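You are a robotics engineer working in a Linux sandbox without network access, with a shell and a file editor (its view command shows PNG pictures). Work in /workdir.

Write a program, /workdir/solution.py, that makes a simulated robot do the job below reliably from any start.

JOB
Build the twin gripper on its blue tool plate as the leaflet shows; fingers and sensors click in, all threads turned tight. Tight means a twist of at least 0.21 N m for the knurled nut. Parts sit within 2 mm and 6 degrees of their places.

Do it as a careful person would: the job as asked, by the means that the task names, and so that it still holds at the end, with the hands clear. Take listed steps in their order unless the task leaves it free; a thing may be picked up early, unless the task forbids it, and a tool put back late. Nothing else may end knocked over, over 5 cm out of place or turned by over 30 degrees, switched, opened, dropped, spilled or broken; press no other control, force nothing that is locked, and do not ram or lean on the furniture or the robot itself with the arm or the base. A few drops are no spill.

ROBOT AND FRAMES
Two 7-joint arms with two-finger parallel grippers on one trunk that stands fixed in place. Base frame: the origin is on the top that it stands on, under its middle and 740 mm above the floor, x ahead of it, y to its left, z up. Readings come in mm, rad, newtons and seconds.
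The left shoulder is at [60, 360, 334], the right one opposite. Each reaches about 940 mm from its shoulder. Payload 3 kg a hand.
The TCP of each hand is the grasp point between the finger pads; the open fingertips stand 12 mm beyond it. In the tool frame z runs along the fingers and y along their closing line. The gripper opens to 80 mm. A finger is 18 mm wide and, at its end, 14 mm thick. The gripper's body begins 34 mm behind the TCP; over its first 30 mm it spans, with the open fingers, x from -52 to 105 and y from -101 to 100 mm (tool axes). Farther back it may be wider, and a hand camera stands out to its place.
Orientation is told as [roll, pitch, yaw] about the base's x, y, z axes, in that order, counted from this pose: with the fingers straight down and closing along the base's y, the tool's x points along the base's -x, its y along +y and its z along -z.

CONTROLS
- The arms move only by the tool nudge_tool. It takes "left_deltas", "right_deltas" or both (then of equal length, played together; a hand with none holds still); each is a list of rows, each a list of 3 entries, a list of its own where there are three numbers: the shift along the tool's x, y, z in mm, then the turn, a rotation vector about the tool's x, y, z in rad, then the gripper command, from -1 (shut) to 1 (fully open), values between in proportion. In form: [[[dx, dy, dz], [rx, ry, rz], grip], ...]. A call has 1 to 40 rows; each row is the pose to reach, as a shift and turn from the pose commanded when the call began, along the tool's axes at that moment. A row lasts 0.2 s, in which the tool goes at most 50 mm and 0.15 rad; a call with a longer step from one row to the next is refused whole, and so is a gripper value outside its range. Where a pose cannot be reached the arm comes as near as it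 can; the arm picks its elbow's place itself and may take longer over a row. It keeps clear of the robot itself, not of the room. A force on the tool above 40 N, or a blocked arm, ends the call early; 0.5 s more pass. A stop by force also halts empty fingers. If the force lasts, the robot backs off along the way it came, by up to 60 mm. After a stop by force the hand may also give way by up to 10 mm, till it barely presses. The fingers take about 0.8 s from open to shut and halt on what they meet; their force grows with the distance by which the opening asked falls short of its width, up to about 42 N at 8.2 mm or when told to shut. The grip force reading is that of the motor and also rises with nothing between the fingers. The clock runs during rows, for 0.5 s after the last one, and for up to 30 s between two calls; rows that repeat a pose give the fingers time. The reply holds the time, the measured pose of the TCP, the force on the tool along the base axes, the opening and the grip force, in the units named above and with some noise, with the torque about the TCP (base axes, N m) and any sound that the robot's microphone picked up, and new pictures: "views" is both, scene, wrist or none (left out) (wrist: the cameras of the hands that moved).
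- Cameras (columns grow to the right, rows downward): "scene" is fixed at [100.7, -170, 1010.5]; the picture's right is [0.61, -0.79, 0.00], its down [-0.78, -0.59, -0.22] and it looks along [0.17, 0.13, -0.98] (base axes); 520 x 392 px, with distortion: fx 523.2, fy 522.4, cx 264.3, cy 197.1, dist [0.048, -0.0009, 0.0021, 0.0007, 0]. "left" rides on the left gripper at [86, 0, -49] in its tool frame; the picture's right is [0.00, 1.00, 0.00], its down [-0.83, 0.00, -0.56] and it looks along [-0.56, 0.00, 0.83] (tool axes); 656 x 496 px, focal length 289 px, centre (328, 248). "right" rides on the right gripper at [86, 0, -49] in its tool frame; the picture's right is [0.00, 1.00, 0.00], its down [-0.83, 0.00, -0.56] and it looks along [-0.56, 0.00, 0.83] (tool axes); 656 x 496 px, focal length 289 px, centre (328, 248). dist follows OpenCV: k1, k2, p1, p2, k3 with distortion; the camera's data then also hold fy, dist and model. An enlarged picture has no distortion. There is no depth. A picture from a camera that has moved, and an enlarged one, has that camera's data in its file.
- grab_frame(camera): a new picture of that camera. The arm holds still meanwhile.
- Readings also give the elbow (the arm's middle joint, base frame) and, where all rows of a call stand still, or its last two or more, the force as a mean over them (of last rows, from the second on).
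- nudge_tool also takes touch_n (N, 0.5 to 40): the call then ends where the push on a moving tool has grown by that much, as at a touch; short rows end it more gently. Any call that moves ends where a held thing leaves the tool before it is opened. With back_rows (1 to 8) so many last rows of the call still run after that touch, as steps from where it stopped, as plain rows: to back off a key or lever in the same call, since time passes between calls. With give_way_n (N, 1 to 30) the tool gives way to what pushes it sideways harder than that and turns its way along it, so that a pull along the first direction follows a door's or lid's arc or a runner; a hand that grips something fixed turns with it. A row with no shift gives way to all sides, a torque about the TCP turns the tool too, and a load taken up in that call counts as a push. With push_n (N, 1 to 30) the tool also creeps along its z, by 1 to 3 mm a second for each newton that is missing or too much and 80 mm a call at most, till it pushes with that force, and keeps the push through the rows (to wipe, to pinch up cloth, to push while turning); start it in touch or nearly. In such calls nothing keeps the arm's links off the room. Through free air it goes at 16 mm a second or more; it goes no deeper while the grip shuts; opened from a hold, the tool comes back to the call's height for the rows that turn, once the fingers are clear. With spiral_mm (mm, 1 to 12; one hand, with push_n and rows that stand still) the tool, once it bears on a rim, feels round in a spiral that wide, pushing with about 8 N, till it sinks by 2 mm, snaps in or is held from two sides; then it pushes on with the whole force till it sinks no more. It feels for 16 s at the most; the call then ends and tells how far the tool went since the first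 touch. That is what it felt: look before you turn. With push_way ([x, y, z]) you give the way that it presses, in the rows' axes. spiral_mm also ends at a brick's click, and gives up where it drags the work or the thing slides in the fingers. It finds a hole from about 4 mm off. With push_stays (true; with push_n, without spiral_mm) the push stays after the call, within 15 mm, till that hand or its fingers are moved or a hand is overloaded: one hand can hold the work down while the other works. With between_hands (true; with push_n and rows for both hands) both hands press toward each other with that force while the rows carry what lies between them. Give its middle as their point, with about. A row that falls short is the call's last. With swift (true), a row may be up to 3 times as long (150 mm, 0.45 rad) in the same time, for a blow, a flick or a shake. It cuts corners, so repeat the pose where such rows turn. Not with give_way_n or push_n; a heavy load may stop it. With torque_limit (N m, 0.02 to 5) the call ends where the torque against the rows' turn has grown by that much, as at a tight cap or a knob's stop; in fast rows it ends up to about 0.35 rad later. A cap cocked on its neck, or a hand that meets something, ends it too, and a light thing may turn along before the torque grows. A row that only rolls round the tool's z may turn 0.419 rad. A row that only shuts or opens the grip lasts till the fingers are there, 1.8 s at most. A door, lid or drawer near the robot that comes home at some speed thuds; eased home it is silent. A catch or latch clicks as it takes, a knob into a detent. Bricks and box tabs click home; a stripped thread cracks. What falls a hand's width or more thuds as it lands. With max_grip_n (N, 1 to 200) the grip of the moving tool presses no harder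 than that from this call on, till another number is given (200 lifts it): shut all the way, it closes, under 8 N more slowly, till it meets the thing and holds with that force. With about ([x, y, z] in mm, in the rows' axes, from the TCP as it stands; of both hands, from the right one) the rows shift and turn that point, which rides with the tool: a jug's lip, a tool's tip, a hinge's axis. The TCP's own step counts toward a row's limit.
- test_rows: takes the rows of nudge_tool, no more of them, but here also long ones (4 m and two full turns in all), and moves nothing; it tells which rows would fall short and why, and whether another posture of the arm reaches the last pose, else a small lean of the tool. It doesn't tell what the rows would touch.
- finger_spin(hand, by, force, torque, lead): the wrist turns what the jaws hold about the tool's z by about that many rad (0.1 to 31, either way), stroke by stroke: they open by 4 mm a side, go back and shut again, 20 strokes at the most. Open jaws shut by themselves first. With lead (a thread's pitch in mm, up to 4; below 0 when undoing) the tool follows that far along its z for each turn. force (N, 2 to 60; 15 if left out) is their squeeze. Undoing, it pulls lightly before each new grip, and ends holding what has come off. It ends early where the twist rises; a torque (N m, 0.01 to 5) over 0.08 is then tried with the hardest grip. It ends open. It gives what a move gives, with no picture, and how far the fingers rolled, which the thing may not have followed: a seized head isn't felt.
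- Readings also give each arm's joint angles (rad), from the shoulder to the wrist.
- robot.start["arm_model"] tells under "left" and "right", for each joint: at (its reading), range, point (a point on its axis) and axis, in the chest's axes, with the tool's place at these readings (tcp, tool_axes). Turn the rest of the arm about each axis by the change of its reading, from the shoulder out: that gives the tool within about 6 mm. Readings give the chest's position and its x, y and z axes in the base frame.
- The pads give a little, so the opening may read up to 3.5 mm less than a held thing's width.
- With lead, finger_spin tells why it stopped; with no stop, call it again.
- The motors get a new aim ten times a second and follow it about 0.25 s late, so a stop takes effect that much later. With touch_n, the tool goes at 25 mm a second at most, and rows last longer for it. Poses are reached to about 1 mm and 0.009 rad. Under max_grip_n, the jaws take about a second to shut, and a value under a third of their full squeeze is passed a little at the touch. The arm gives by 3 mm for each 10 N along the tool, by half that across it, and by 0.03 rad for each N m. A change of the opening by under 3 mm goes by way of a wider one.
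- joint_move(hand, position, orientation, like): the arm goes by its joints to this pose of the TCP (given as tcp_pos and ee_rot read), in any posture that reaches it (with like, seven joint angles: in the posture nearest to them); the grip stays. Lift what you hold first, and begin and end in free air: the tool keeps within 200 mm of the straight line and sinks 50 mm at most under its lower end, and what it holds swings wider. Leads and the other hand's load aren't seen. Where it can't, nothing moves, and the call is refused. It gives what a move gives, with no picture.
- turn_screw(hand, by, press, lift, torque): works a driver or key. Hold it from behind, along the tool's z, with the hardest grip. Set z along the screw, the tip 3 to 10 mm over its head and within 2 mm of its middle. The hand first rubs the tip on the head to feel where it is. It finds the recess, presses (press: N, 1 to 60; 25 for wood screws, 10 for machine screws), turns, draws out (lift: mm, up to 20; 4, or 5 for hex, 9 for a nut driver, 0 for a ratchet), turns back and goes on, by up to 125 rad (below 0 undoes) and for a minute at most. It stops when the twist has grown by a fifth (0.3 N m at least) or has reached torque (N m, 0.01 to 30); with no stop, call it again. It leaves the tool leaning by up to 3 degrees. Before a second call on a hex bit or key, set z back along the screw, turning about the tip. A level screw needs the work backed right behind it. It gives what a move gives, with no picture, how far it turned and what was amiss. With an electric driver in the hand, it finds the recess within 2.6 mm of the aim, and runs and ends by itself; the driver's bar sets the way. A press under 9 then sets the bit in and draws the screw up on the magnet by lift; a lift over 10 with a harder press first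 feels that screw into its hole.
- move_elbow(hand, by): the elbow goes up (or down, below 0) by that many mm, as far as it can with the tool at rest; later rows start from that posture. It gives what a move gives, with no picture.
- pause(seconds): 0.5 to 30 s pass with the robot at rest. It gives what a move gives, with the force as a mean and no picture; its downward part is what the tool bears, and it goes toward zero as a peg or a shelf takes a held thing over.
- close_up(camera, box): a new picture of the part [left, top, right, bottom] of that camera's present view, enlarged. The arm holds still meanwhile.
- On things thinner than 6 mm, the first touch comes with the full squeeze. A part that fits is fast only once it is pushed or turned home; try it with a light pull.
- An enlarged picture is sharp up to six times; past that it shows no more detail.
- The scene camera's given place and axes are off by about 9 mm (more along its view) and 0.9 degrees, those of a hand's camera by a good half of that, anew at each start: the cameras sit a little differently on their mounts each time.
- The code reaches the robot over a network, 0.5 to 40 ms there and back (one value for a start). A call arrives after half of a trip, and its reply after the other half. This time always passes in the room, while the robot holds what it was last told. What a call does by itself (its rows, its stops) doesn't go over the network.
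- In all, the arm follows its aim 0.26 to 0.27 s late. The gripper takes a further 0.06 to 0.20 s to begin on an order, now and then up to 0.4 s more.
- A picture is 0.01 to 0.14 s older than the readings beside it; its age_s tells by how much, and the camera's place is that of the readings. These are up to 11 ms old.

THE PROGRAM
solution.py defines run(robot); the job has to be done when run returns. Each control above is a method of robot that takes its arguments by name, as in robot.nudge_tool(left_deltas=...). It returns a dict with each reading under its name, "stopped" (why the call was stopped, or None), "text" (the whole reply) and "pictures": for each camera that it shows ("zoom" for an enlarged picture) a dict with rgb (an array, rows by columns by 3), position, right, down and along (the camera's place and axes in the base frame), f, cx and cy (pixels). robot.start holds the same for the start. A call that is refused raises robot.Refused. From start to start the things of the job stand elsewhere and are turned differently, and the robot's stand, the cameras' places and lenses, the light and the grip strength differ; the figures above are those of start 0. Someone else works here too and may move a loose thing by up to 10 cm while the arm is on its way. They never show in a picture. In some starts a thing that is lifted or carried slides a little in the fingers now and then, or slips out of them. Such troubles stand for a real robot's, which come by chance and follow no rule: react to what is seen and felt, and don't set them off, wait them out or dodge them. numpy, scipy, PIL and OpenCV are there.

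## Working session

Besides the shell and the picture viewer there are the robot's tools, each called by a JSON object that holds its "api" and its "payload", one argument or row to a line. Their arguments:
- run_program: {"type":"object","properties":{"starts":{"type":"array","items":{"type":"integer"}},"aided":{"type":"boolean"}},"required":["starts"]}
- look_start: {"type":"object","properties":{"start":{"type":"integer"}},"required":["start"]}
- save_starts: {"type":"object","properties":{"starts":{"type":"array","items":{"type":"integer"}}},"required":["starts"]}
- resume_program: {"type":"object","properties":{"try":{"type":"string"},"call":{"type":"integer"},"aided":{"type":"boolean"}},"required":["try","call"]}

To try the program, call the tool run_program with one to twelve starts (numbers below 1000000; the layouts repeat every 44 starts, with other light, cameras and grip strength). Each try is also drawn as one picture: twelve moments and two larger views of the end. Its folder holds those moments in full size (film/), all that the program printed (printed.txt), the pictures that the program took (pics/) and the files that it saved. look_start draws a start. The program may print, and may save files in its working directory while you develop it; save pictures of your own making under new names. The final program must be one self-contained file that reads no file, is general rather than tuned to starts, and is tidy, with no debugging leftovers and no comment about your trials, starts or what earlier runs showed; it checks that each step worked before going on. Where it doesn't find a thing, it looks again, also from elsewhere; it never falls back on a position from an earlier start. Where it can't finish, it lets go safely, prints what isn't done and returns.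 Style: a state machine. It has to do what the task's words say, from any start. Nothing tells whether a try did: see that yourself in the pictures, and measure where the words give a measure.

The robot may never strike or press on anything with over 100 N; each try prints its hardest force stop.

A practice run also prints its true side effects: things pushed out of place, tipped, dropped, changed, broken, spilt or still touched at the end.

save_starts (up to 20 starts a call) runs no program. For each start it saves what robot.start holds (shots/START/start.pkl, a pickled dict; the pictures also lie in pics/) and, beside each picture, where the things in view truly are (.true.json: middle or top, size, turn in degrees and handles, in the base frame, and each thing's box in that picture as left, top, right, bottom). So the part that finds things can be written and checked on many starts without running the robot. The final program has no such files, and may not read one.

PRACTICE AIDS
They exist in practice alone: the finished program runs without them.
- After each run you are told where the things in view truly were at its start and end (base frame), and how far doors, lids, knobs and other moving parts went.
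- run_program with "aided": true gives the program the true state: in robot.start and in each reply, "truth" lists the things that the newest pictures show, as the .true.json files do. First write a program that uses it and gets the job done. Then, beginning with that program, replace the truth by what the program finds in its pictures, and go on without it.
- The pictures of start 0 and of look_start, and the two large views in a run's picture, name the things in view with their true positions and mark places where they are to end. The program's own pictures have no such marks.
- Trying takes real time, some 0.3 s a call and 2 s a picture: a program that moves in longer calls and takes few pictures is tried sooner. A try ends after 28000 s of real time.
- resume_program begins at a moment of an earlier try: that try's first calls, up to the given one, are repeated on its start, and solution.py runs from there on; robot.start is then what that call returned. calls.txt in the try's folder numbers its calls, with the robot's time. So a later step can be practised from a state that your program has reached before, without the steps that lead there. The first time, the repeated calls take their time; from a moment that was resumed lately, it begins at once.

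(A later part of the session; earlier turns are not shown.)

```bash
cd /workdir; cat src/g_scene.py
```

```text
# ---------------------------------------------------------------- what is on the table

@dataclass(eq=False)
class Slot:
    """Where one part belongs."""
    step: int       # in the leaflet
    kind: Kind
    place: tuple    # of the seated part, in the plate's frame
    depth: float    # how far the part goes in after it reaches the rim
    started: bool = False  # a part is in it, but not known to be home
    filled: bool = False
    twists: int = 0        # how often its nut has been turned hard

    def __str__(self):
        return f'the {self.kind.name} on the {"left" if self.place[0] < 0 else "right"}'


def leaflet():
    """The parts in the leaflet's order; the plate's label is at -y."""
    return [Slot(step, kind, (52 * side + x, y, z), depth)
            for step, kind, (x, y, z), depth in (
                (2, BUSH, (0, 12, 3), 9), (3, BODY, (0, 12, 12), 15), (4, NUT, (0, -42, 20), 7),
                (5, SENSOR, (0, 47, 4), 8), (6, VEE, (-12.5, 12, 61), 9), (6, FLAT, (12.5, 12, 61), 9))
            for side in SIDES]


class Scene:
    """The plate with what is fitted to it, the loose parts and the fixtures."""
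    AREA = (20, -880), (620, 460)
    ANY_WAY = (3, 3, 5, 0.15, 0.15, 0.15), (5, 3, 2, 1.2, 1)  # the freedom and the reaches of a fit that may lift and tip

    def __init__(self):
        self.slots = leaflet()
        self.plate = None
        self.loose, self.stands = [], []
        self.fixtures = self.headroom()
        self.open_mat = None
        self.doubt = None         # a place where things are not as expected
        self.dragged = np.eye(4)  # how far the robot has moved the plate, in the plate's own frame

    @staticmethod
    def headroom(*edge):
        """A relief that covers anything which may stand on the table."""
        relief = Relief.of_room(*edge)
        x, _ = Relief.places()
        np.maximum(relief.heights, np.where(x > 40, np.clip(1.75 * (x - 470), 125, 270), Relief.NOTHING),
                   out=relief.heights)
        return relief

    @property
    def things(self):
        return [self.plate] * bool(self.plate) + self.loose + self.stands

    def others(self, thing):
        return [other for other in self.things if other is not thing]

    def relief(self, *without):
        relief = Relief(self.fixtures.heights)
        for thing in self.things:
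            if thing not in without:
                relief.add(thing.points)
        for slot in self.slots:
            if slot.started and slot not in without:
                relief.add(carry(shift(z=slot.depth) @ self.seat(slot), slot.kind.points))
        return relief

    def cover(self, height=60):
        """The relief with all of the table taken as filled to a height, since things may have been moved."""
        return Relief(np.maximum(self.relief().heights, np.where(Relief.places()[0] > 40, height, Relief.NOTHING)))

    def due(self):
        """The open slots of the leaflet's next step."""
        step = min((slot.step for slot in self.slots if not slot.filled), default=None)
        return [slot for slot in self.slots if slot.step == step and not slot.filled]

    def seat(self, slot):
        return self.plate.pose @ shift(*slot.place)

    @contextlib.contextmanager
    def plate_at(self, pose):
        """Supposes for a while that the plate lay elsewhere."""
        before, self.plate.pose = self.plate.pose, pose
        yield
        self.plate.pose = before

    def mark(self, slot, filled):
        """Notes a slot's state; the plate's shape takes in the parts on it."""
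        slot.filled, slot.started = filled, False
        shapes = [shape.moved(np.array(slot.place)) for slot in self.slots if slot.filled for shape in slot.kind.shapes]
        self.plate.kind = Kind(PLATE.name, PLATE.shapes + shapes, step=PLATE.step)

    def missing(self, kind):
        """How many parts of a kind are still needed but not known."""
        return (sum(slot.kind is kind and not (slot.filled or slot.started) for slot in self.slots)
                - sum(thing.kind is kind for thing in self.loose))

    def rough_plate(self, views):
        """The largest blue patch on the table as a pose, or None."""
        volume = Volume(views, *self.AREA)
        blue = ndimage.binary_opening(volume.paint('blue', 12) > 0.4, np.ones((7, 7)))
        labels, count = ndimage.label(ndimage.binary_fill_holes(blue))
        sizes = np.bincount(labels[labels > 0], minlength=count + 1)
        if sizes.max() * Relief.CELL ** 2 < 9000:
            return None
        middle, size, angle = cv2.minAreaRect(volume.places[labels == sizes.argmax()].astype(np.float32))
        return shift(*middle) @ turn(np.radians(angle + 90 * (size[0] < size[1])) * Z)

    def calibrate(self, arm, views, rough):
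        """Finds how a hand's camera sits on its mount, and the plate with it; tells whether that worked."""
        results = []
        for start in (rough, rough @ turn(np.pi * Z)):
            def plate(numbers):
                return start @ twist([*numbers[6:8], 0, 0, 0, numbers[8]])

            def as_seen(numbers, view):
                return view.pose @ inverse(twist(numbers[:6])) @ inverse(view.pose) @ plate(numbers)

            arm.mount = np.eye(4)
            numbers = fit(PLATE, views, as_seen, [6, 6, 12, 0.015, 0.015, 0.015, 8, 8, 0.06],
                          [18, 14, 10, 8, 5, 3, 2, 1.2, 1, 1])
            arm.mount = twist(numbers[:6])
            results.append((Thing(PLATE, plate(numbers), rate(PLATE, plate(numbers), views) or 0.0), arm.mount))
        best, arm.mount = max(results, key=lambda result: result[0].rating)
        if best.rating > FOUND:
            self.plate = best
        return best.rating > FOUND

    def find_stands(self, volume):
        for kind in (FINGER_STAND, SENSOR_STAND):
            found = [refine(guess, volume.views, self.things) for guess in volume.candidates(kind, kind.rests[0], 4)]
            found = [stand for stand in found if stand.rating > FOUND
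                     and all(stand.overlap(thing) < 0.2 for thing in self.things)]
            self.stands += sorted(found, key=lambda stand: -stand.rating)[:1]

    def in_hole(self, kind, seat, depth, views):
        """The part that may be in a hole, at the height at which it fits the pictures best."""
        return max((refine(Thing(kind, shift(z=height) @ seat), views, self.things,
                           (0.1, 0.1, 3, 0, 0, 0), (3, 2, 1, 0.7)) for height in spread(0, depth, 4)),
                   key=lambda thing: thing.rating)

    def search(self, volume, kinds=PARTS):
        """Looks for the missing parts in their slots, plainly on the table, then in any pose; returns the loose ones."""
        for slot in self.due():
            if self.missing(slot.kind) > 0 and not slot.started:
                slot.started = self.in_hole(slot.kind, self.seat(slot), slot.depth, volume.views).rating > 0.65
        found, known = [], len(self.loose)
        for finds, least in ((self.plain_finds, PLAIN), (self.odd_finds, FOUND - 0.05)):
            found += [thing for kind in kinds if self.missing(kind) > 0 for thing in finds(kind, volume)]
            for thing in sorted(found, key=lambda thing: -thing.rating):
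                if thing.rating > least and self.missing(thing.kind) > 0 and self.has_room(thing):
                    self.loose.append(thing)
        return self.loose[known:]

    def plain_finds(self, kind, volume):
        """What looks like such a part lying flat on the table, or a little raised if that fits clearly better."""
        for guess in [guess for rest in kind.rests for guess in volume.candidates(kind, rest, 4) if self.has_room(guess)]:
            flat = refine(guess, volume.views, self.things)
            if flat.rating > FOUND:
                raised = refine(flat, volume.views, self.things, *self.ANY_WAY)
                yield raised if raised.rating > flat.rating + 0.04 and raised.points[:, 2].min() > -1.5 else flat

    def odd_finds(self, kind, volume):
        """What looks like such a part leaning on something or lying on top of it."""
        relief, tried = self.relief(), []
        parts = self.loose + [Thing(slot.kind, self.seat(slot)) for slot in self.slots if slot.filled or slot.started]
        alike = [part for part in parts if part.kind is kind or (kind is BUSH and part.kind in CLICKING)]

        def possible(thing):
            """Whether it rests on something, and is more than the image of a known part behind it."""
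            lowest, middle = thing.points[:, 2].min(), thing.middle
            return (self.has_room(thing) and lowest > -4 and min(lowest, relief.clearance(thing.points, (14,))) < 10
                    and sum(view.sees([middle])[0] * (1 if view.sees(2 * middle[None] - view.eye, alike)[0] else -1)
                            for view in volume.views) > 0)

        def likeliest(things):
            return filter(possible, sorted(things, key=lambda thing: -thing.rating))

        hints = likeliest(guess for height in (0, 10, 20, 36, 70)[:5 if kind in CLICKING else 3] for rest in kind.rests
                          for guess in volume.candidates(kind, shift(z=height) @ rest, 6))
        hints = (hint for hint in hints if all(np.linalg.norm((hint.middle - old) * (1, 1, 0.3)) > 15 for old in tried))
        for hint in itertools.islice(hints, 3):
            tried.append(hint.middle)
            near = Volume(volume.views, hint.middle[:2] - kind.radius - 16, hint.middle[:2] + kind.radius + 16)
            guesses = likeliest(guess for attitude in kind.attitudes for rise in (-7, 0, 7)
                                for guess in near.candidates(kind, shift(z=hint.middle[2] + rise) @ attitude, 1))
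            for thing in likeliest(refine(guess, volume.views, self.things, *self.ANY_WAY)
                                   for guess in itertools.islice(guesses, 14)):
                yield Thing(kind, thing.pose, thing.rating - 0.02)  # so free a fit is flattered
                if thing.rating > PLAIN and self.missing(kind) == 1:
                    return

    def track(self, views, focus=None, held=()):
        """Checks the things in view; fits the one in focus anew, and forgets those that are gone."""
        for thing in [thing for thing in self.things if thing is focus or thing not in self.stands]:
            others = self.others(thing) + list(held)
            corners, share = carry(thing.pose, thing.kind.coarse), 0.6 if thing in self.loose else 0.1
            near = [view for view in views if view.scale(thing.middle) > 0.7 and view.sees(corners, others).mean() > share]
            rating = rate(thing.kind, thing.pose, near, others) if near else None
            enough = np.clip(thing.rating - 0.12, FOUND - 0.12, FOUND) if thing in self.loose else FOUND
            if rating is None or (thing is not focus and rating > enough):
                continue
            seen = refine(thing, near, others)
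            if seen.rating < PLAIN:
                wider = refine(thing, near, others, (8, 8, 0, 0, 0, 0.2), (12, 8, 5, 3, 2, 1.2, 1))
                seen = wider if wider.rating > seen.rating + 0.03 else seen
            if seen.rating > enough:
                thing.pose, thing.rating = seen.pose, seen.rating
            elif thing not in self.stands and (thing is focus or seen.rating < enough - 0.15):
                self.lose(thing)

    def lose(self, thing):
        self.doubt = thing.middle
        if thing is self.plate:
            self.plate.rating = 0.0
        elif thing in self.loose:
            self.loose.remove(thing)

    def find_plate(self, volume):
        """Looks for the plate after it has been moved."""
        found = [refine(Thing(guess.kind, pose), volume.views, (), (6, 6, 0, 0, 0, 0.08), (10, 6, 3, 2, 1.2, 1))
                 for guess in volume.candidates(self.plate.kind, np.eye(4), 3)
                 for pose in (guess.pose, guess.pose @ turn(np.pi * Z))]
        for seen in found:
            if seen.rating > max(FOUND, self.plate.rating):
                self.plate.pose, self.plate.rating = seen.pose, seen.rating

    def has_room(self, thing):
        """Whether a thing can be there; it may stick in one of the plate's holes."""
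        in_the_open = self.open_mat is None or self.open_mat[Relief.cells(thing.middle)]
        return in_the_open and all(thing.overlap(other) < (0.45 if other is self.plate and thing.kind is BUSH else 0.2)
                                   for other in self.things)

    def map_fixtures(self, volume):
        """Takes what is neither mat nor a known thing for a fixture; those in front are leaning leaflets."""
        x, y = np.moveaxis(volume.places, -1, 0)
        mat = volume.paint('mat', 0)
        known = Relief()
        for thing in self.things:
            known.add(thing.points)
        edge = y[ndimage.binary_opening(mat > 0.5, np.ones((9, 9)))].min()
        on_table = y > edge
        unknown = (mat < 0.15) & on_table & (x > 150) & (known.widen(4)[volume.window] < 0)
        unknown = ndimage.binary_opening(np.pad(unknown, 11, 'edge'), np.ones((21, 21)))[11:-11, 11:-11]
        behind_front = Relief.CELL * np.cumsum(ndimage.maximum_filter1d(unknown & (x > 440), 21, axis=1), axis=0)
        heights = np.where(unknown, np.where(x > 440, np.minimum(2 * behind_front + 8, 270), 100), Relief.NOTHING)
        self.fixtures = self.headroom(edge)
        self.fixtures.heights[volume.window] = np.maximum(Relief.of_room(edge).heights[volume.window], heights)
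        self.open_mat = np.zeros(Relief.SIZE, bool)
        self.open_mat[volume.window] = on_table & ~unknown
```

```bash
cd /workdir; cat src/h_plan.py
```

```text
# ---------------------------------------------------------------- planning

@dataclass(eq=False)
class Grasp:
    pose: np.ndarray  # of the tool, in the part's frame
    width: float
    merit: float

    @property
    def lean(self):
        """The angle between the fingers and the part's axis."""
        return np.arccos(np.clip(-self.pose[2, 2], -1, 1))


def finger_grips(side):
    return [((4 * side, 0, 31), Y, 16, 1.0), ((4 * side, 0, 44), Y, 16, 0.8), ((4 * side, 0, 42), X, 8, 0.6),
            ((2 * side, 0, 26.5), Z, 53, 0.5)]


GRIPS = {  # a point between the pads, their closing line, the part's width there and a merit
    BUSH: [((0, 0, 15.5), X, 12, 1.0), ((0, 0, 9.5), Z, 19, 0.5)],
    BODY: [((0, 0, 34), Y, 28, 1.0), ((0, 0, 34), X, 46, 0.9), ((0, 0, 29), Z, 58, 0.5)],
    NUT: [((0, 0, 13), X, 28, 1.0), ((0, 0, 9), X, 28, 0.3), ((0, 0, 8), Z, 16, 0.5)],
    SENSOR: [((0, 0, 42), X, 14, 1.0), ((0, 0, 50), X, 14, 0.8), ((0, 0, 29), Z, 58, 0.5)],
    VEE: finger_grips(1), FLAT: finger_grips(-1)}


@functools.cache
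def grasps(kind):
    """The ways to hold a part, from all round each closing line and more or less deep in the fingers."""
    found = []
    for point, axis, width, merit in GRIPS[kind]:
        approach, count = (X, 1 if kind.rounded else 12) if axis is Z else (-Z, 48)
        for sign, angle, (back, share) in itertools.product(
                (1,) if kind.rounded and axis is X else SIDES, circle(count), ((7, 1.0), (9.5, 0.7), (12, 0.4), (14.3, 0.2))):
            frame = np.eye(4)
            frame[:3, :3] = np.c_[np.cross(sign * axis, approach), sign * axis, approach]
            pose = shift(*point) @ frame @ turn(angle * Y) @ shift(z=-back)
            points = carry(inverse(pose), kind.points)
            on_pads = points[(abs(points[:, 0]) < 8) & (abs(points[:, 2] - 2.5) < 8), 1]
            if (min((side * on_pads > width / 2 - 1).sum() for side in SIDES) > 3
                    and not any(box.holds(points, 3).any() for box in HAND)
                    and not any(box.holds(points).any() for box in finger_boxes(width + 0.5))):
                found.append(Grasp(pose, width, merit * share))
    return found


def upright_grasps(kind):
    return [grasp for grasp in grasps(kind) if grasp.lean < 0.01]


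def spins(kind, pose):
    """The poses that are the same as the given one for a part of this kind."""
    return [pose @ turn(angle * Z) for angle in circle(24 if kind.rounded else 1)]


def workable(tool, opening):
    """Whether the fingers close on the level and the hand stays off the table."""
    if abs(tool[2, 1]) > 0.12 or tool[2, 2] > -0.25:
        return False
    fingers, hand = (min((box.corners @ tool[2, :3]).min() for box in boxes) + tool[2, 3]
                     for boxes in (finger_boxes(opening), HAND))
    return fingers > 1.2 and hand > 4


def squared(pose, grasp, skew):
    """The pose into which a part turns as fingers shut on it that are level and skew by an angle."""
    tool = pose @ grasp.pose
    middle = carry(tool, [7 * Z])[0]
    to_level = np.arcsin(np.clip(tool[2, 1], -0.45, 0.45)) * unit(np.cross(Z, tool[:3, 1]))
    return shift(*middle) @ turn(skew * Z) @ turn(to_level) @ shift(*-middle) @ pose


def letting_go(kind, rest, grasp, leeways=(0.0, 0.14, 0.27)):
    """How to leave a part resting as given: a pose of that rest and the tilt from which it settles into it, or None."""
    for leeway in (0.0,) if kind in CLICKING and rest is kind.rests[0] else leeways:
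        for pose in spins(kind, rest)[::6]:
            tilted = turn(leeway * unit(np.cross(Z, (pose @ grasp.pose)[:3, 2]))) @ pose
            tilted[2, 3] -= carry(tilted, kind.coarse)[:, 2].min() * (leeway > 0)
            if workable(tilted @ grasp.pose, grasp.width + 13):
                return pose, inverse(pose) @ tilted
    return None


@dataclass(eq=False)
class Pick:
    thing: Thing
    arm: Arm
    grasp: Grasp
    pose: np.ndarray   # the thing's, as the grasp sees it
    opening: float
    hover: np.ndarray  # the arm's posture above it
    merit: float


@dataclass(eq=False)
class Place:
    pose: np.ndarray      # where the part is to be
    hover: np.ndarray
    merit: float
    holder: Thing = None  # the plate or a stand; none for a place on the mat
    slot: Slot = None     # on the plate
    stroke: float = 0.0   # how far a nut can be turned there in one go
    askew: np.ndarray = None  # on the mat: how the part is held, in that pose's frame, when it is let go

    @property
    def depth(self):
        return self.slot.depth if self.slot else 9.0


NO_MOVE = 0.0, None, None  # a move is a merit, a pick and a place


class Planner:
    """Decides which part to take next, with which arm and grasp, and where to put it."""
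    HOVER = 75.0   # how far above its work an arm begins
    RELEASE = 7.0  # how far the fingers open to let go
    GOOD = 0.05    # a merit with which no better way is sought
    CRAMPED = 0.12  # the merit of a slot under which the plate had better be moved

    def __init__(self, scene, arms):
        self.scene, self.arms = scene, arms

    def picks(self, thing, relief, choice, styles=((13, 0, 1.0), (8, 0, 0.7))):
        """The best way to take a thing for each arm and grasp, the best first.

        A style tells how much wider the fingers open, how far the thing turns as they shut, and a merit.
        """
        found, poses = {}, spins(thing.kind, thing.pose)
        alone = Relief().add(thing.points)
        choice = [(grasp, pose) for grasp in choice for pose in poses[::1 if grasp.lean < 0.01 else 2]
                  if (pose @ grasp.pose)[2, 2] < -0.25 and abs((pose @ grasp.pose)[2, 1]) < (0.2 if thing.kind.rounded else 0.5)]
        for width, (gap, skew, share) in itertools.product({grip[2] for grip in GRIPS[thing.kind]}, styles):
            ways = [(grasp, squared(pose, grasp, skew)) for grasp, pose in choice if grasp.width == width]
            ways = [(grasp, pose) for grasp, pose in ways if width + gap <= 80 and workable(pose @ grasp.pose, width + gap)]
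            tools = np.array([pose @ grasp.pose for grasp, pose in ways]).reshape(-1, 4, 4)
            clear = np.flatnonzero(alone.clearance(carry(tools, hand_points(width + max(gap, 13))), (2,)) > 1)
            for arm in self.arms:
                _, hovers, merits = arm.postures(tools[clear], relief, width + gap, self.HOVER)
                for i, hover, merit in zip(clear, hovers, merits):
                    grasp, pose = ways[i]
                    merit *= share * grasp.merit * tools[i, 2, 2] ** 2 * (1 - 0.02 * abs(hover[6] + 0.8))
                    if merit > (found[arm, grasp].merit if (arm, grasp) in found else 0):
                        found[arm, grasp] = Pick(thing, arm, grasp, pose, width + gap, hover, merit)
        return sorted(found.values(), key=lambda pick: -pick.merit)

    def fitting(self, arm, grasp, slot, relief):
        """The best way to put a held part into its slot, or None."""
        plate, poses = self.scene.plate, np.array(spins(slot.kind, self.scene.seat(slot)))
        low, hovers, merits = arm.postures(poses @ grasp.pose, relief, grasp.width + self.RELEASE, self.HOVER)
        strokes = np.zeros(len(poses))
        if slot.kind is NUT:
            merits, strokes = self.strokes(low, merits)
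        rim = np.add([slot.place], (0, 0, slot.depth + 2))
        eyes = carry(inverse(plate.pose), (poses @ grasp.pose @ CAMERA)[:, :3, 3])
        merits = merits * [0.4 if plate.kind.blocks(rim, eye)[0] else 1.0 for eye in eyes]
        best = merits.argmax()
        return Place(poses[best], hovers[best], merits[best], plate, slot, strokes[best]) if merits[best] > 0 else None

    def lies_on(self, thing, slot):
        """Whether a loose thing is where a slot's part has to go."""
        points = carry(inverse(self.scene.seat(slot)), thing.points)
        return any(slot.kind.holds(points - height * Z, 2.0).any() for height in (0, 15, 30))

    @staticmethod
    def strokes(postures, merits):
        """For each of a ring of postures the merit and the angle of a clockwise stroke from there."""
        pitch = 2 * np.pi / len(merits)
        joined = abs(postures - np.roll(postures, 1, axis=0)).max(1) < 1.5 * pitch
        least, best, angles = merits, np.zeros(len(merits)), np.zeros(len(merits))
        for steps in range(1, 7):
            least = np.where(np.roll(joined, steps - 1), np.minimum(least, np.roll(merits, steps)), 0)
            value = least * (steps / 6) ** 0.8
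            better = (value > best) & (steps > 1)
            best[better], angles[better] = value[better], steps * pitch
        return best, angles

    @staticmethod
    def viewpoints(arm, target, relief, tilts, ranges):
        """Postures from which a hand's camera looks at a point: each with its merit, its yaw and its range."""
        ways = list(itertools.product(circle(12), tilts, ranges))
        cameras = [shift(*target) @ turn(yaw * Z) @ DOWN @ turn(-tilt * Y) @ turn(np.pi / 2 * Z) @ shift(z=-length)
                   for yaw, tilt, length in ways]
        joints, _, merits = arm.postures(np.array(cameras) @ inverse(CAMERA), relief, round(arm.width))
        return [(merit, posture, yaw, length) for merit, posture, (yaw, _, length) in zip(merits, joints, ways) if merit > 0]

    def spots(self, relief):
        """Free places on the mat, well apart, the roomiest first."""
        x, y = Relief.places()
        free = self.scene.open_mat & (relief.widen(4) < 0)
        room = Relief.CELL * ndimage.distance_transform_edt(free)
        room[(x < 150) | (x > 480) | (np.hypot(x - FOOT[0], abs(y) - FOOT[1]) < 200)] = 0
        spots = []
        while len(spots) < 12 and room.max() > 28:
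            best = np.unravel_index(room.argmax(), room.shape)
            spots.append((x[best], y[best], room[best]))
            room[np.hypot(x - x[best], y - y[best]) < 80] = 0
        return spots

    def set_downs(self, arm, grasp, kind, rest, relief, spots):
        """The best ways to set a held part down, resting as given: one for each spot, and in the finger stand."""
        way = letting_go(kind, rest, grasp)
        if not way:
            return []
        pose, askew = way
        extent = np.linalg.norm(carry(rest, kind.points)[:, :2], axis=1).max()
        wobbly = kind in FINGERS and rest is kind.rests[0]
        choices = [([shift(x, y) @ turn(yaw * Z) @ pose for yaw in circle(12)], None,
                    min(1.0, 0.6 + room / 150) * (0.1 if wobbly else 1.0))
                   for x, y, room in spots if room > extent + 12]
        for stand in self.scene.stands:
            if wobbly and stand.kind is FINGER_STAND:
                holes = [stand.pose @ shift(x, y, 7) for x, y in HOLES]
                holes = [hole for hole in holes if relief.widen(14)[Relief.cells(hole[:3, 3])] < 18]
                choices += [([hole @ turn(yaw * Z) for hole in holes], stand, 1.0) for yaw in circle(4) if holes]
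        places = []
        for poses, holder, share in choices:
            _, hovers, merits = arm.postures(np.array(poses) @ askew @ grasp.pose, relief, grasp.width + 13, self.HOVER)
            best = merits.argmax()
            places.append(Place(poses[best], hovers[best], share * merits[best], holder, askew=askew))
        return [place for place in places if place.merit > 0]

    def direct(self, thing, slots, relief):
        """The best way to take a part straight to one of the slots: its merit, a pick and a place."""
        best, slots = NO_MOVE, [slot for slot in slots if slot.kind is thing.kind]
        for lean, share in ((0.01, 1.0), (0.8, 0.4))[:1 if thing.kind is NUT else 2]:
            choice = [grasp for grasp in grasps(thing.kind) if grasp.lean <= lean and round(grasp.lean / 0.131) % 2 == 0]
            for pick, slot in itertools.product(self.picks(thing, relief, choice), slots):
                if share * pick.merit > best[0]:
                    place = self.fitting(pick.arm, pick.grasp, slot, relief)
                    if place and share * pick.merit * place.merit > best[0]:
                        best = share * pick.merit * place.merit, pick, place
            if best[0] > 2 * self.GOOD:
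                break
        return best

    def transfers(self, thing, relief, rests, keep_free=NO_POINTS):
        """Ways to take a thing and set it down elsewhere, the best first."""
        taken = self.scene.relief().add(keep_free)
        spots = self.spots(taken)
        for rest in rests:
            options = []
            exact, askew = ([grasp for grasp in grasps(thing.kind) if letting_go(thing.kind, rest, grasp, (leeway,))]
                            for leeway in (0.0, 0.27))
            skewed = [(24, skew, 0.3) for skew in (-0.45, -0.25, 0.25, 0.45) if abs(thing.pose[2, 2]) < 0.7]
            picks = (self.picks(thing, relief, exact) or self.picks(thing, relief, set(askew) - set(exact))
                     or self.picks(thing, relief, askew, skewed))
            for arm in self.arms:
                useful = [pick for pick in picks if pick.arm is arm]
                options += [(pick.merit * place.merit, pick, place) for pick in useful[:3]
                            for place in self.set_downs(arm, pick.grasp, thing.kind, rest, relief, spots)]
            best = {}
            for option in sorted(options, key=lambda option: -option[0]):
                pose = option[2].pose
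                best.setdefault(tuple(pose[:2, 0].round() if option[2].holder else pose[:2, 3] // 80), option)
            yield from list(best.values())[:8]

    def indirect(self, thing, slots, relief, stops):
        """The first move of a way to a slot with so many set-downs."""
        if stops == 0:
            return self.direct(thing, slots, relief)
        best = NO_MOVE
        rests = thing.kind.rests[:1] if stops == 1 else thing.kind.rests
        for merit, pick, place in itertools.islice(self.transfers(thing, relief, rests), 10):
            if merit > best[0]:
                merit *= min(1.0, 2 * self.indirect(Thing(thing.kind, place.pose), slots, relief, stops - 1)[0])
                best = max(best, (merit, pick, place), key=lambda option: option[0])
            if best[0] > 4 * self.GOOD:
                break
        return best

    def place_for(self, arm, pick, slot, held):
        """A new place for a part that is already in the fingers: the slot if that works, else one to set it down."""
        kind, relief = pick.thing.kind, self.scene.relief()
        grasp = Grasp(inverse(held), pick.grasp.width, 1.0)
        options = [self.fitting(arm, grasp, slot, relief)] if slot else []
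        for rest in kind.rests:
            if not any(options):
                options = self.set_downs(arm, grasp, kind, rest, relief, self.spots(relief))
        return max(filter(None, options), key=lambda option: option.merit, default=None)

    def reach_in(self, slot, relief):
        """The best way to get upright fingers round a part in its slot."""
        best = NO_MOVE
        for arm, grasp in itertools.product(self.arms, upright_grasps(slot.kind)):
            place = self.fitting(arm, grasp, slot, relief) if grasp.merit > best[0] else None
            if place and grasp.merit * place.merit > best[0]:
                best = grasp.merit * place.merit, Pick(Thing(slot.kind, place.pose), arm, grasp, place.pose,
                                                       grasp.width + self.RELEASE, place.hover, place.merit), place
        return best

    def access(self, slot):
        """How well a hand gets at a slot once the parts before it are fitted, loose things aside."""
        scene = self.scene
        relief = scene.relief(slot, *scene.loose)
        for earlier in scene.slots[:scene.slots.index(slot)]:
            relief.add(carry(scene.seat(earlier), earlier.kind.points))
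        return self.reach_in(slot, relief)[0]

    def plate_goals(self):
        """Poses close by to which the plate can slide, each with its track and the loose things on that."""
        scene, plate = self.scene, self.scene.plate
        fixed = scene.relief(plate, *scene.loose)
        offsets = [(0, 0)] + [(length * np.cos(angle), length * np.sin(angle)) for length in (22, 40) for angle in circle(12)]
        for yaw, offset in itertools.product((0, -0.35, 0.35), offsets):
            way = untwist(inverse(scene.dragged) @ shift(*offset) @ turn(yaw * Z))
            track = np.vstack([carry(plate.pose @ twist(share * way), PLATE.points[::3]) for share in (0.3, 0.65, 1)])
            if fixed.clearance(track, (4,)) > 0 and scene.open_mat[Relief.cells(track)].all():
                swept = Relief().add(track)
                yield plate.pose @ twist(way), track, [thing for thing in scene.loose if swept.clearance(thing.points, (6,)) < 0]

    def drag(self, handles, goal):
        """The best way to slide the plate to a pose by one of the parts on it."""
        best = NO_MOVE
        with self.scene.plate_at(goal):
            relief = self.scene.relief()
            for slot, pick in handles:
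                seat = self.scene.seat(slot)
                _, (hover,), (merit,) = pick.arm.postures(seat @ pick.grasp.pose, relief, pick.opening, self.HOVER)
                if abs(hover - pick.hover).max() < 0.8 and pick.merit * merit > best[0]:
                    best = pick.merit * merit, pick, Place(seat, hover, merit, self.scene.plate, slot)
        return best

    def shift_plate(self, due):
        """If some slots are cramped and it is time to see to them: a move toward a better place for the plate."""
        scene, best = self.scene, NO_MOVE
        access = {slot: self.access(slot) for slot in scene.slots if not slot.filled}
        if min(access.values()) > self.CRAMPED or any(access[slot] > self.CRAMPED for slot in due if slot.kind not in CLICKING):
            return best

        def ease(slot, merit):  # a nut can only be turned from straight above
            return np.clip(merit / (2 * self.CRAMPED), 0.003 if slot.kind is NUT else 0.1, 1)

        handles = [(slot, pick) for slot in scene.slots if slot.filled and slot.kind is BODY
                   for pick in self.picks(Thing(BODY, scene.seat(slot)), scene.relief(), upright_grasps(BODY))]
        to_beat = 2.5 * np.prod([ease(*item) for item in access.items()])
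        for goal, track, in_way in self.plate_goals() if handles else ():
            value = 0.3 ** len(in_way)
            with scene.plate_at(goal):
                for slot in sorted(access, key=access.get):
                    value *= ease(slot, self.access(slot)) if value > to_beat else 0
            move = self.drag(handles, goal) if value > to_beat else NO_MOVE
            if move[1] and in_way:
                move = self.move_aside(in_way[0], track)
            if move[1]:
                best, to_beat = move, 1.15 * value
        return best

    def move_aside(self, thing, keep_free, depth=2):
        """The best way to set a thing down elsewhere, or else a move that makes way for that."""
        scene = self.scene
        for move in self.transfers(thing, scene.relief(thing), thing.kind.rests, keep_free):
            return move
        for move in self.transfers(thing, scene.relief(*scene.loose), thing.kind.rests, keep_free) if depth else ():
            return self.make_way(move, depth - 1)
        return NO_MOVE

    def make_way(self, move, depth=2):
        """A move that takes one of the loose things out of the way of the given move."""
        _, pick, place = move
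        poses = np.array([pick.pose, place.pose])
        needed = np.vstack([*carry(poses @ pick.grasp.pose, hand_points(pick.opening)), carry(place.pose, pick.thing.kind.points)])
        for thing in self.scene.loose:
            if thing is not pick.thing and Relief().add(thing.points).clearance(needed) < 4:
                move = self.move_aside(thing, needed[needed[:, 2] < 70], depth)
                if move[1]:
                    return move
        return NO_MOVE

    def fetch(self, things, slots, without=()):
        """The best first move of one of the things toward one of the slots, with some others taken as gone."""
        best = NO_MOVE
        for stops, share in enumerate((1.0, 0.4, 0.2)):
            for thing in things:
                others = [other for other in self.scene.loose if other is not thing and other not in without]
                free = [slot for slot in slots if slot.kind is thing.kind
                        and not any(self.lies_on(other, slot) for other in others)]
                if free:
                    merit, pick, place = self.indirect(thing, free, self.scene.relief(thing, *without), stops)
                    best = max(best, (share * merit, pick, place), key=lambda option: option[0])
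            if best[0] > share * self.GOOD:
                break
        return best

    def moves(self, slots):
        """Moves that bring the job on, in the order in which they are wanted."""
        scene, started = self.scene, [slot for slot in slots if slot.started]
        yield self.shift_plate(started or slots)
        for slot in started:
            yield self.reach_in(slot, scene.relief(slot))
        slots = [slot for slot in slots if not slot.started]
        yield self.fetch(scene.loose, slots)
        for move in itertools.chain((self.reach_in(slot, scene.relief(slot, *scene.loose)) for slot in started),
                                    (self.fetch([thing], slots, scene.loose) for thing in scene.loose)):
            yield self.make_way(move) if move[1] else NO_MOVE

    def next_move(self, slots):
        """A pick and a place; both None if there is no way."""
        return next((move for move in self.moves(slots) if move[1]), NO_MOVE)[1:]
```

```bash
cd /workdir; sed -n 1,270p src/i_build.py
```

```text
# ---------------------------------------------------------------- the job

class Builder:
    """The state machine: each state is a method that returns the next state."""
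    LOOKOUTS = {'left': ((450, 20), (450, 230), (250, 330), (220, 160), (170, 20)),
                'right': ((220, -170), (450, -190), (450, -400), (270, -360), (430, -620), (220, -640))}
    CLICK = 26.0               # N, the push that takes a sensor or a finger home
    TIGHT = (0.3, 0.26, 0.23)  # N m, the twists to try for a nut
    SEATED = 1.5               # how far above its seat a part may seem to be
    SEEN = 0.5                 # the rating from which a part counts as being in its slot
    MOST_TROUBLES, MOST_MOVES, MOST_SEARCHES = 40, 70, 5

    def __init__(self, robot):
        left, right = self.arms = Arm(robot, 'left'), Arm(robot, 'right')
        left.other, right.other = right, left
        self.scene = Scene()
        self.planner = Planner(self.scene, [])
        self.arm = right
        self.views, self.unsure = [], []
        self.pick = self.place = None
        self.held = self.gripped = None  # the held part's pose in the tool frame, now and when it was taken
        self.troubles = self.moves = self.searches = self.inspections = self.tries = self.stops = 0

    def run(self):
        state = self.begin
        while state:
            state = self.step(state)

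    def step(self, state):
        try:
            return state()
        except Trouble as trouble:
            self.troubles += 1
            print(f'{state.__name__}: {trouble}')
            return self.recover if self.troubles < self.MOST_TROUBLES else self.give_up

    # -- helpers

    def use(self, arm, relief):
        """Makes room for an arm by parking the other one."""
        arm.other.park(relief)
        self.arm = arm

    def visit(self, arm, options, relief):
        """Goes to the first of some viewpoints that has a free way; returns that one or None."""
        for option in options[:4]:
            with contextlib.suppress(NoWay):
                arm.travel(option[1], relief)
                return option
        return None

    def overview(self, arms):
        """Pictures of the whole mat from above."""
        views, relief = [], self.scene.cover(125)
        offset = 45 * np.array([np.cos(2.4 * self.searches), np.sin(2.4 * self.searches)]) * (self.searches > 0)
        for arm in arms:
            self.use(arm, relief)
            for lookout in self.LOOKOUTS[arm.side]:
                if lookout[1] < -450:  # only if the mat goes on that far
                    if Volume(views, np.subtract(lookout, 50), np.add(lookout, 50)).paint('mat', 0).mean() < 0.15:
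                        continue
                options = self.planner.viewpoints(arm, (*(lookout + offset), 0), relief, (0,), (360,))
                options.sort(key=lambda option: 0.12 * abs(option[1] - arm.joints).max() - option[0])
                if self.visit(arm, options, relief):
                    views.append(arm.look(past_load=True))
        return views

    def look_round(self, arm, target, ranges, span):
        """Pictures of a place from sides that differ as much as the arm allows; each takes in the given span."""
        relief = self.scene.cover(125)
        self.use(arm, relief)
        options = self.planner.viewpoints(arm, target, relief, (0.25, 0.55, 0.85), ranges)
        views, yaws = [], []

        def appeal(option):
            merit, joints, yaw, length = option
            novelty = min([abs(np.sin((yaw - old) / 2)) for old in yaws], default=1.0)
            return min(merit, 0.8) * (novelty + 0.1) * ranges[0] / length - 0.02 * abs(joints - arm.joints).max()

        for _ in range(3):
            options.sort(key=appeal, reverse=True)
            option = self.visit(arm, options, relief)
            options = [other for other in (options if option else options[4:]) if other is not option]
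            if option:
                yaws.append(option[2])
                views.append(arm.look(target, max(1.0, option[3] * PICTURE[1] / FOCAL / span), past_load=True))
        return views

    def nearest_arm(self, point):
        """The arm that is to look at a point: the busy one, unless it is free and much farther off."""
        return min(self.planner.arms if self.held is None else [self.arm], key=lambda arm: (
            np.linalg.norm((arm.kinematics.shoulder - point)[:2]) - 250 * (arm is self.arm)))

    @property
    def kind(self):
        return self.pick.thing.kind

    def holding(self):
        return self.held is not None and self.arm.width > 0.5 * self.pick.grasp.width and self.arm.squeeze > 10

    def check_hold(self):
        if not self.holding():
            raise Trouble(f'the {self.kind.name} is not in the fingers')

    def close_on_part(self):
        """Goes down to the chosen part and shuts the fingers on it."""
        arm, pick = self.arm, self.pick
        goal = pick.pose @ pick.grasp.pose
        arrived = arm.move(shift(z=50) @ goal, step=20) and arm.move(goal, step=4, touch_n=6)
        if arrived:
            arm.move(opening=0, max_grip_n=200)
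        if not arrived or not -4 < arm.width - pick.grasp.width < 2:
            arm.shunned.append(pick.hover)
            self.scene.lose(pick.thing)
            raise Trouble(f'the fingers did not {"get" if arrived else "reach"} the {self.kind.name}')

    def let_go(self, gap=Planner.RELEASE):
        self.arm.ease()
        self.arm.move(opening=self.pick.grasp.width + gap, rest=1)
        self.held, self.arm.load = None, NO_POINTS

    def height(self):
        """How far the held part is above its seat."""
        return (self.arm.pose @ self.held - self.place.pose)[2, 3]

    def sight_hold(self, view):
        """Finds how the part sits in the fingers: as it was gripped, unless it has plainly slid."""
        kind = self.kind
        plumb = turn(np.arctan2(-view.tool[2, 0], -view.tool[2, 2]) * Y)

        def attempt(slid, tipped, spreads):
            def held(numbers):
                return plumb @ twist(numbers + (0, 0, slid, 0, tipped, 0)) @ inverse(plumb) @ self.gripped

            numbers = fit(kind, [view], lambda numbers, _: view.tool @ held(numbers), spreads, (2.5, 1.5, 1, 0.7))
            support = view.edge_support(kind, view.tool @ held(numbers), ())
            return support.sum() / (len(support) + 1), abs(numbers[0]), held(numbers)

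        support, aside, self.held = attempt(0, 0, (1.0, 0.4, 0.05, 0.004, 0.01, 0.004))
        ways = itertools.product((1.5, 4, 7, 10, 13) + (-1.5, -4) * (self.tries > 0),
                                 (0,) if kind.rounded and self.pick.grasp.lean < 0.01 else (-0.08, 0, 0.08))
        best = max((attempt(*way, (0.4, 0.4, 2.5, 0.004, 0.03, 0.004)) for way in ways), key=lambda result: result[0])
        if best[0] > support + (0.05 if aside < 1.3 else -0.03):
            support, _, self.held = best
        self.arm.load = carry(self.held, kind.coarse)
        return support

    def follow_holder(self, view, part):
        """Finds the plate or the stand anew, and with it the place of the part."""
        holder, before = self.place.holder, self.place.holder.pose
        self.scene.track([view], holder, [part])
        if self.scene.plate.rating == 0:
            raise Trouble('the plate is not where it was')
        seat, self.place.pose = self.place.pose, holder.pose @ inverse(before) @ self.place.pose
        if np.linalg.norm(untwist(inverse(seat) @ self.place.pose) / (12, 12, 12, 1, 1, 0.1)) > 1:
            raise Trouble(f'the {holder.kind.name} has moved')

    def sight(self):
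        """Looks at the held part and at its place; returns the tool's pose that puts the one into the other."""
        self.check_hold()
        view = self.arm.look()
        self.sight_hold(view)
        self.follow_holder(view, Thing(self.kind, self.arm.pose @ self.held))
        return self.place.pose @ inverse(self.held)

    def sight_seated(self):
        """How far the part stands above its seat, seen from here or else from higher up; None if it is not there."""
        for rise in (0, 35):
            if rise:
                self.arm.rise(rise, step=15)
            view = self.arm.look()
            self.follow_holder(view, Thing(self.kind, self.place.pose))
            seen = self.scene.in_hole(self.kind, self.place.pose, self.place.depth, [view])
            if seen.rating > self.SEEN:
                return seen.pose[2, 3] - self.place.pose[2, 3]
        self.scene.doubt = self.place.pose[:3, 3]
        if self.place.slot:
            self.place.slot.started = False
        return None

    def give_back(self, height):
        """Counts the part as loose again, standing so high above its place."""
        self.scene.loose.append(Thing(self.kind, shift(z=height) @ self.place.pose, PLAIN))
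        if self.place.slot:
            self.place.slot.started = False

    # -- finding the things

    def begin(self):
        for arm in self.arms:
            arm.move(shift(430, np.clip(arm.pose[1, 3], -620, 620), max(arm.pose[2, 3], 340)) @ DOWN, opening=0)
        return self.survey

    def survey(self):
        self.views = self.overview(self.arms)
        return self.calibrate

    def calibrate(self):
        """Finds the plate, and by it how each hand's camera sits."""
        rough = self.scene.rough_plate(self.views)
        for arm in self.arms[::-1] * 2:
            if rough is not None and arm not in self.planner.arms:
                views = self.look_round(arm, carry(rough, [12 * Z])[0], (290, 380, 480), 270)
                if len(views) > 1 and self.scene.calibrate(arm, views + [v for v in self.views if v.arm is arm], rough):
                    self.planner.arms.append(arm)
        if not self.planner.arms:
            self.searches += 1
            return self.survey if self.searches < self.MOST_SEARCHES else self.finish
        return self.take_stock

    def take_stock(self):
        volume = Volume([view for view in self.views if view.arm in self.planner.arms], *Scene.AREA)
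        self.scene.find_stands(volume)
        self.unsure = [thing for thing in self.scene.search(volume) if not thing.plain]
        self.scene.map_fixtures(volume)
        self.views, self.searches = [], 0
        return self.confirm

    def find(self):
        """Looks for what is missing: first round the place in doubt, then all over the mat."""
        scene, place = self.scene, self.scene.doubt
        self.searches = 0 if place is not None else self.searches + 1
        if self.searches > self.MOST_SEARCHES:
            return self.give_up
        self.arm.rise_above(135)
        if place is not None:
            views = self.look_round(self.nearest_arm(place), place * (1, 1, 0), (300, 400), 700)
            volume = Volume(views, place[:2] - 240, place[:2] + 240)
        else:
            views = self.overview(self.planner.arms if self.held is None else [self.arm])
            volume = Volume(views, *Scene.AREA)
        scene.track(views)
        if scene.plate.rating == 0:
            scene.find_plate(volume)
        if self.held is None and scene.plate.rating > 0:
            self.unsure = [thing for thing in scene.search(volume) if not thing.plain]
        scene.doubt = None
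        return self.confirm

    def confirm(self):
        """Takes a close look at each part that was not plainly seen lying on the mat."""
        if not self.unsure:
            return self.choose
        thing = self.unsure.pop()
        views = self.look_round(self.nearest_arm(thing.middle), thing.middle, (260, 340, 430), 170)
        if len(views) > 1 and thing in self.scene.loose:
            self.scene.loose.remove(thing)
            self.scene.search(Volume(views, thing.middle[:2] - 90, thing.middle[:2] + 90), [thing.kind])
        return self.confirm

    # -- moving a part

    def choose(self):
        """Decides on the next move, once all that it needs is known."""
        scene, due = self.scene, self.scene.due()
        wanted = () if self.held is not None else PARTS if self.searches < 2 else [slot.kind for slot in due]
        if (scene.plate.rating == 0 or any(scene.missing(kind) > 0 for kind in wanted)
                or (scene.doubt is not None and self.held is None)):
            return self.find
        self.tries = 0
        if self.held is not None:
            self.place = self.planner.place_for(self.arm, self.pick, self.place.slot, self.held)
            return self.deliver if self.place else self.give_up
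        if not due:
            return self.inspect
        self.moves += 1
        self.pick, self.place = self.planner.next_move(due)
        if not self.pick or self.moves > self.MOST_MOVES:
```

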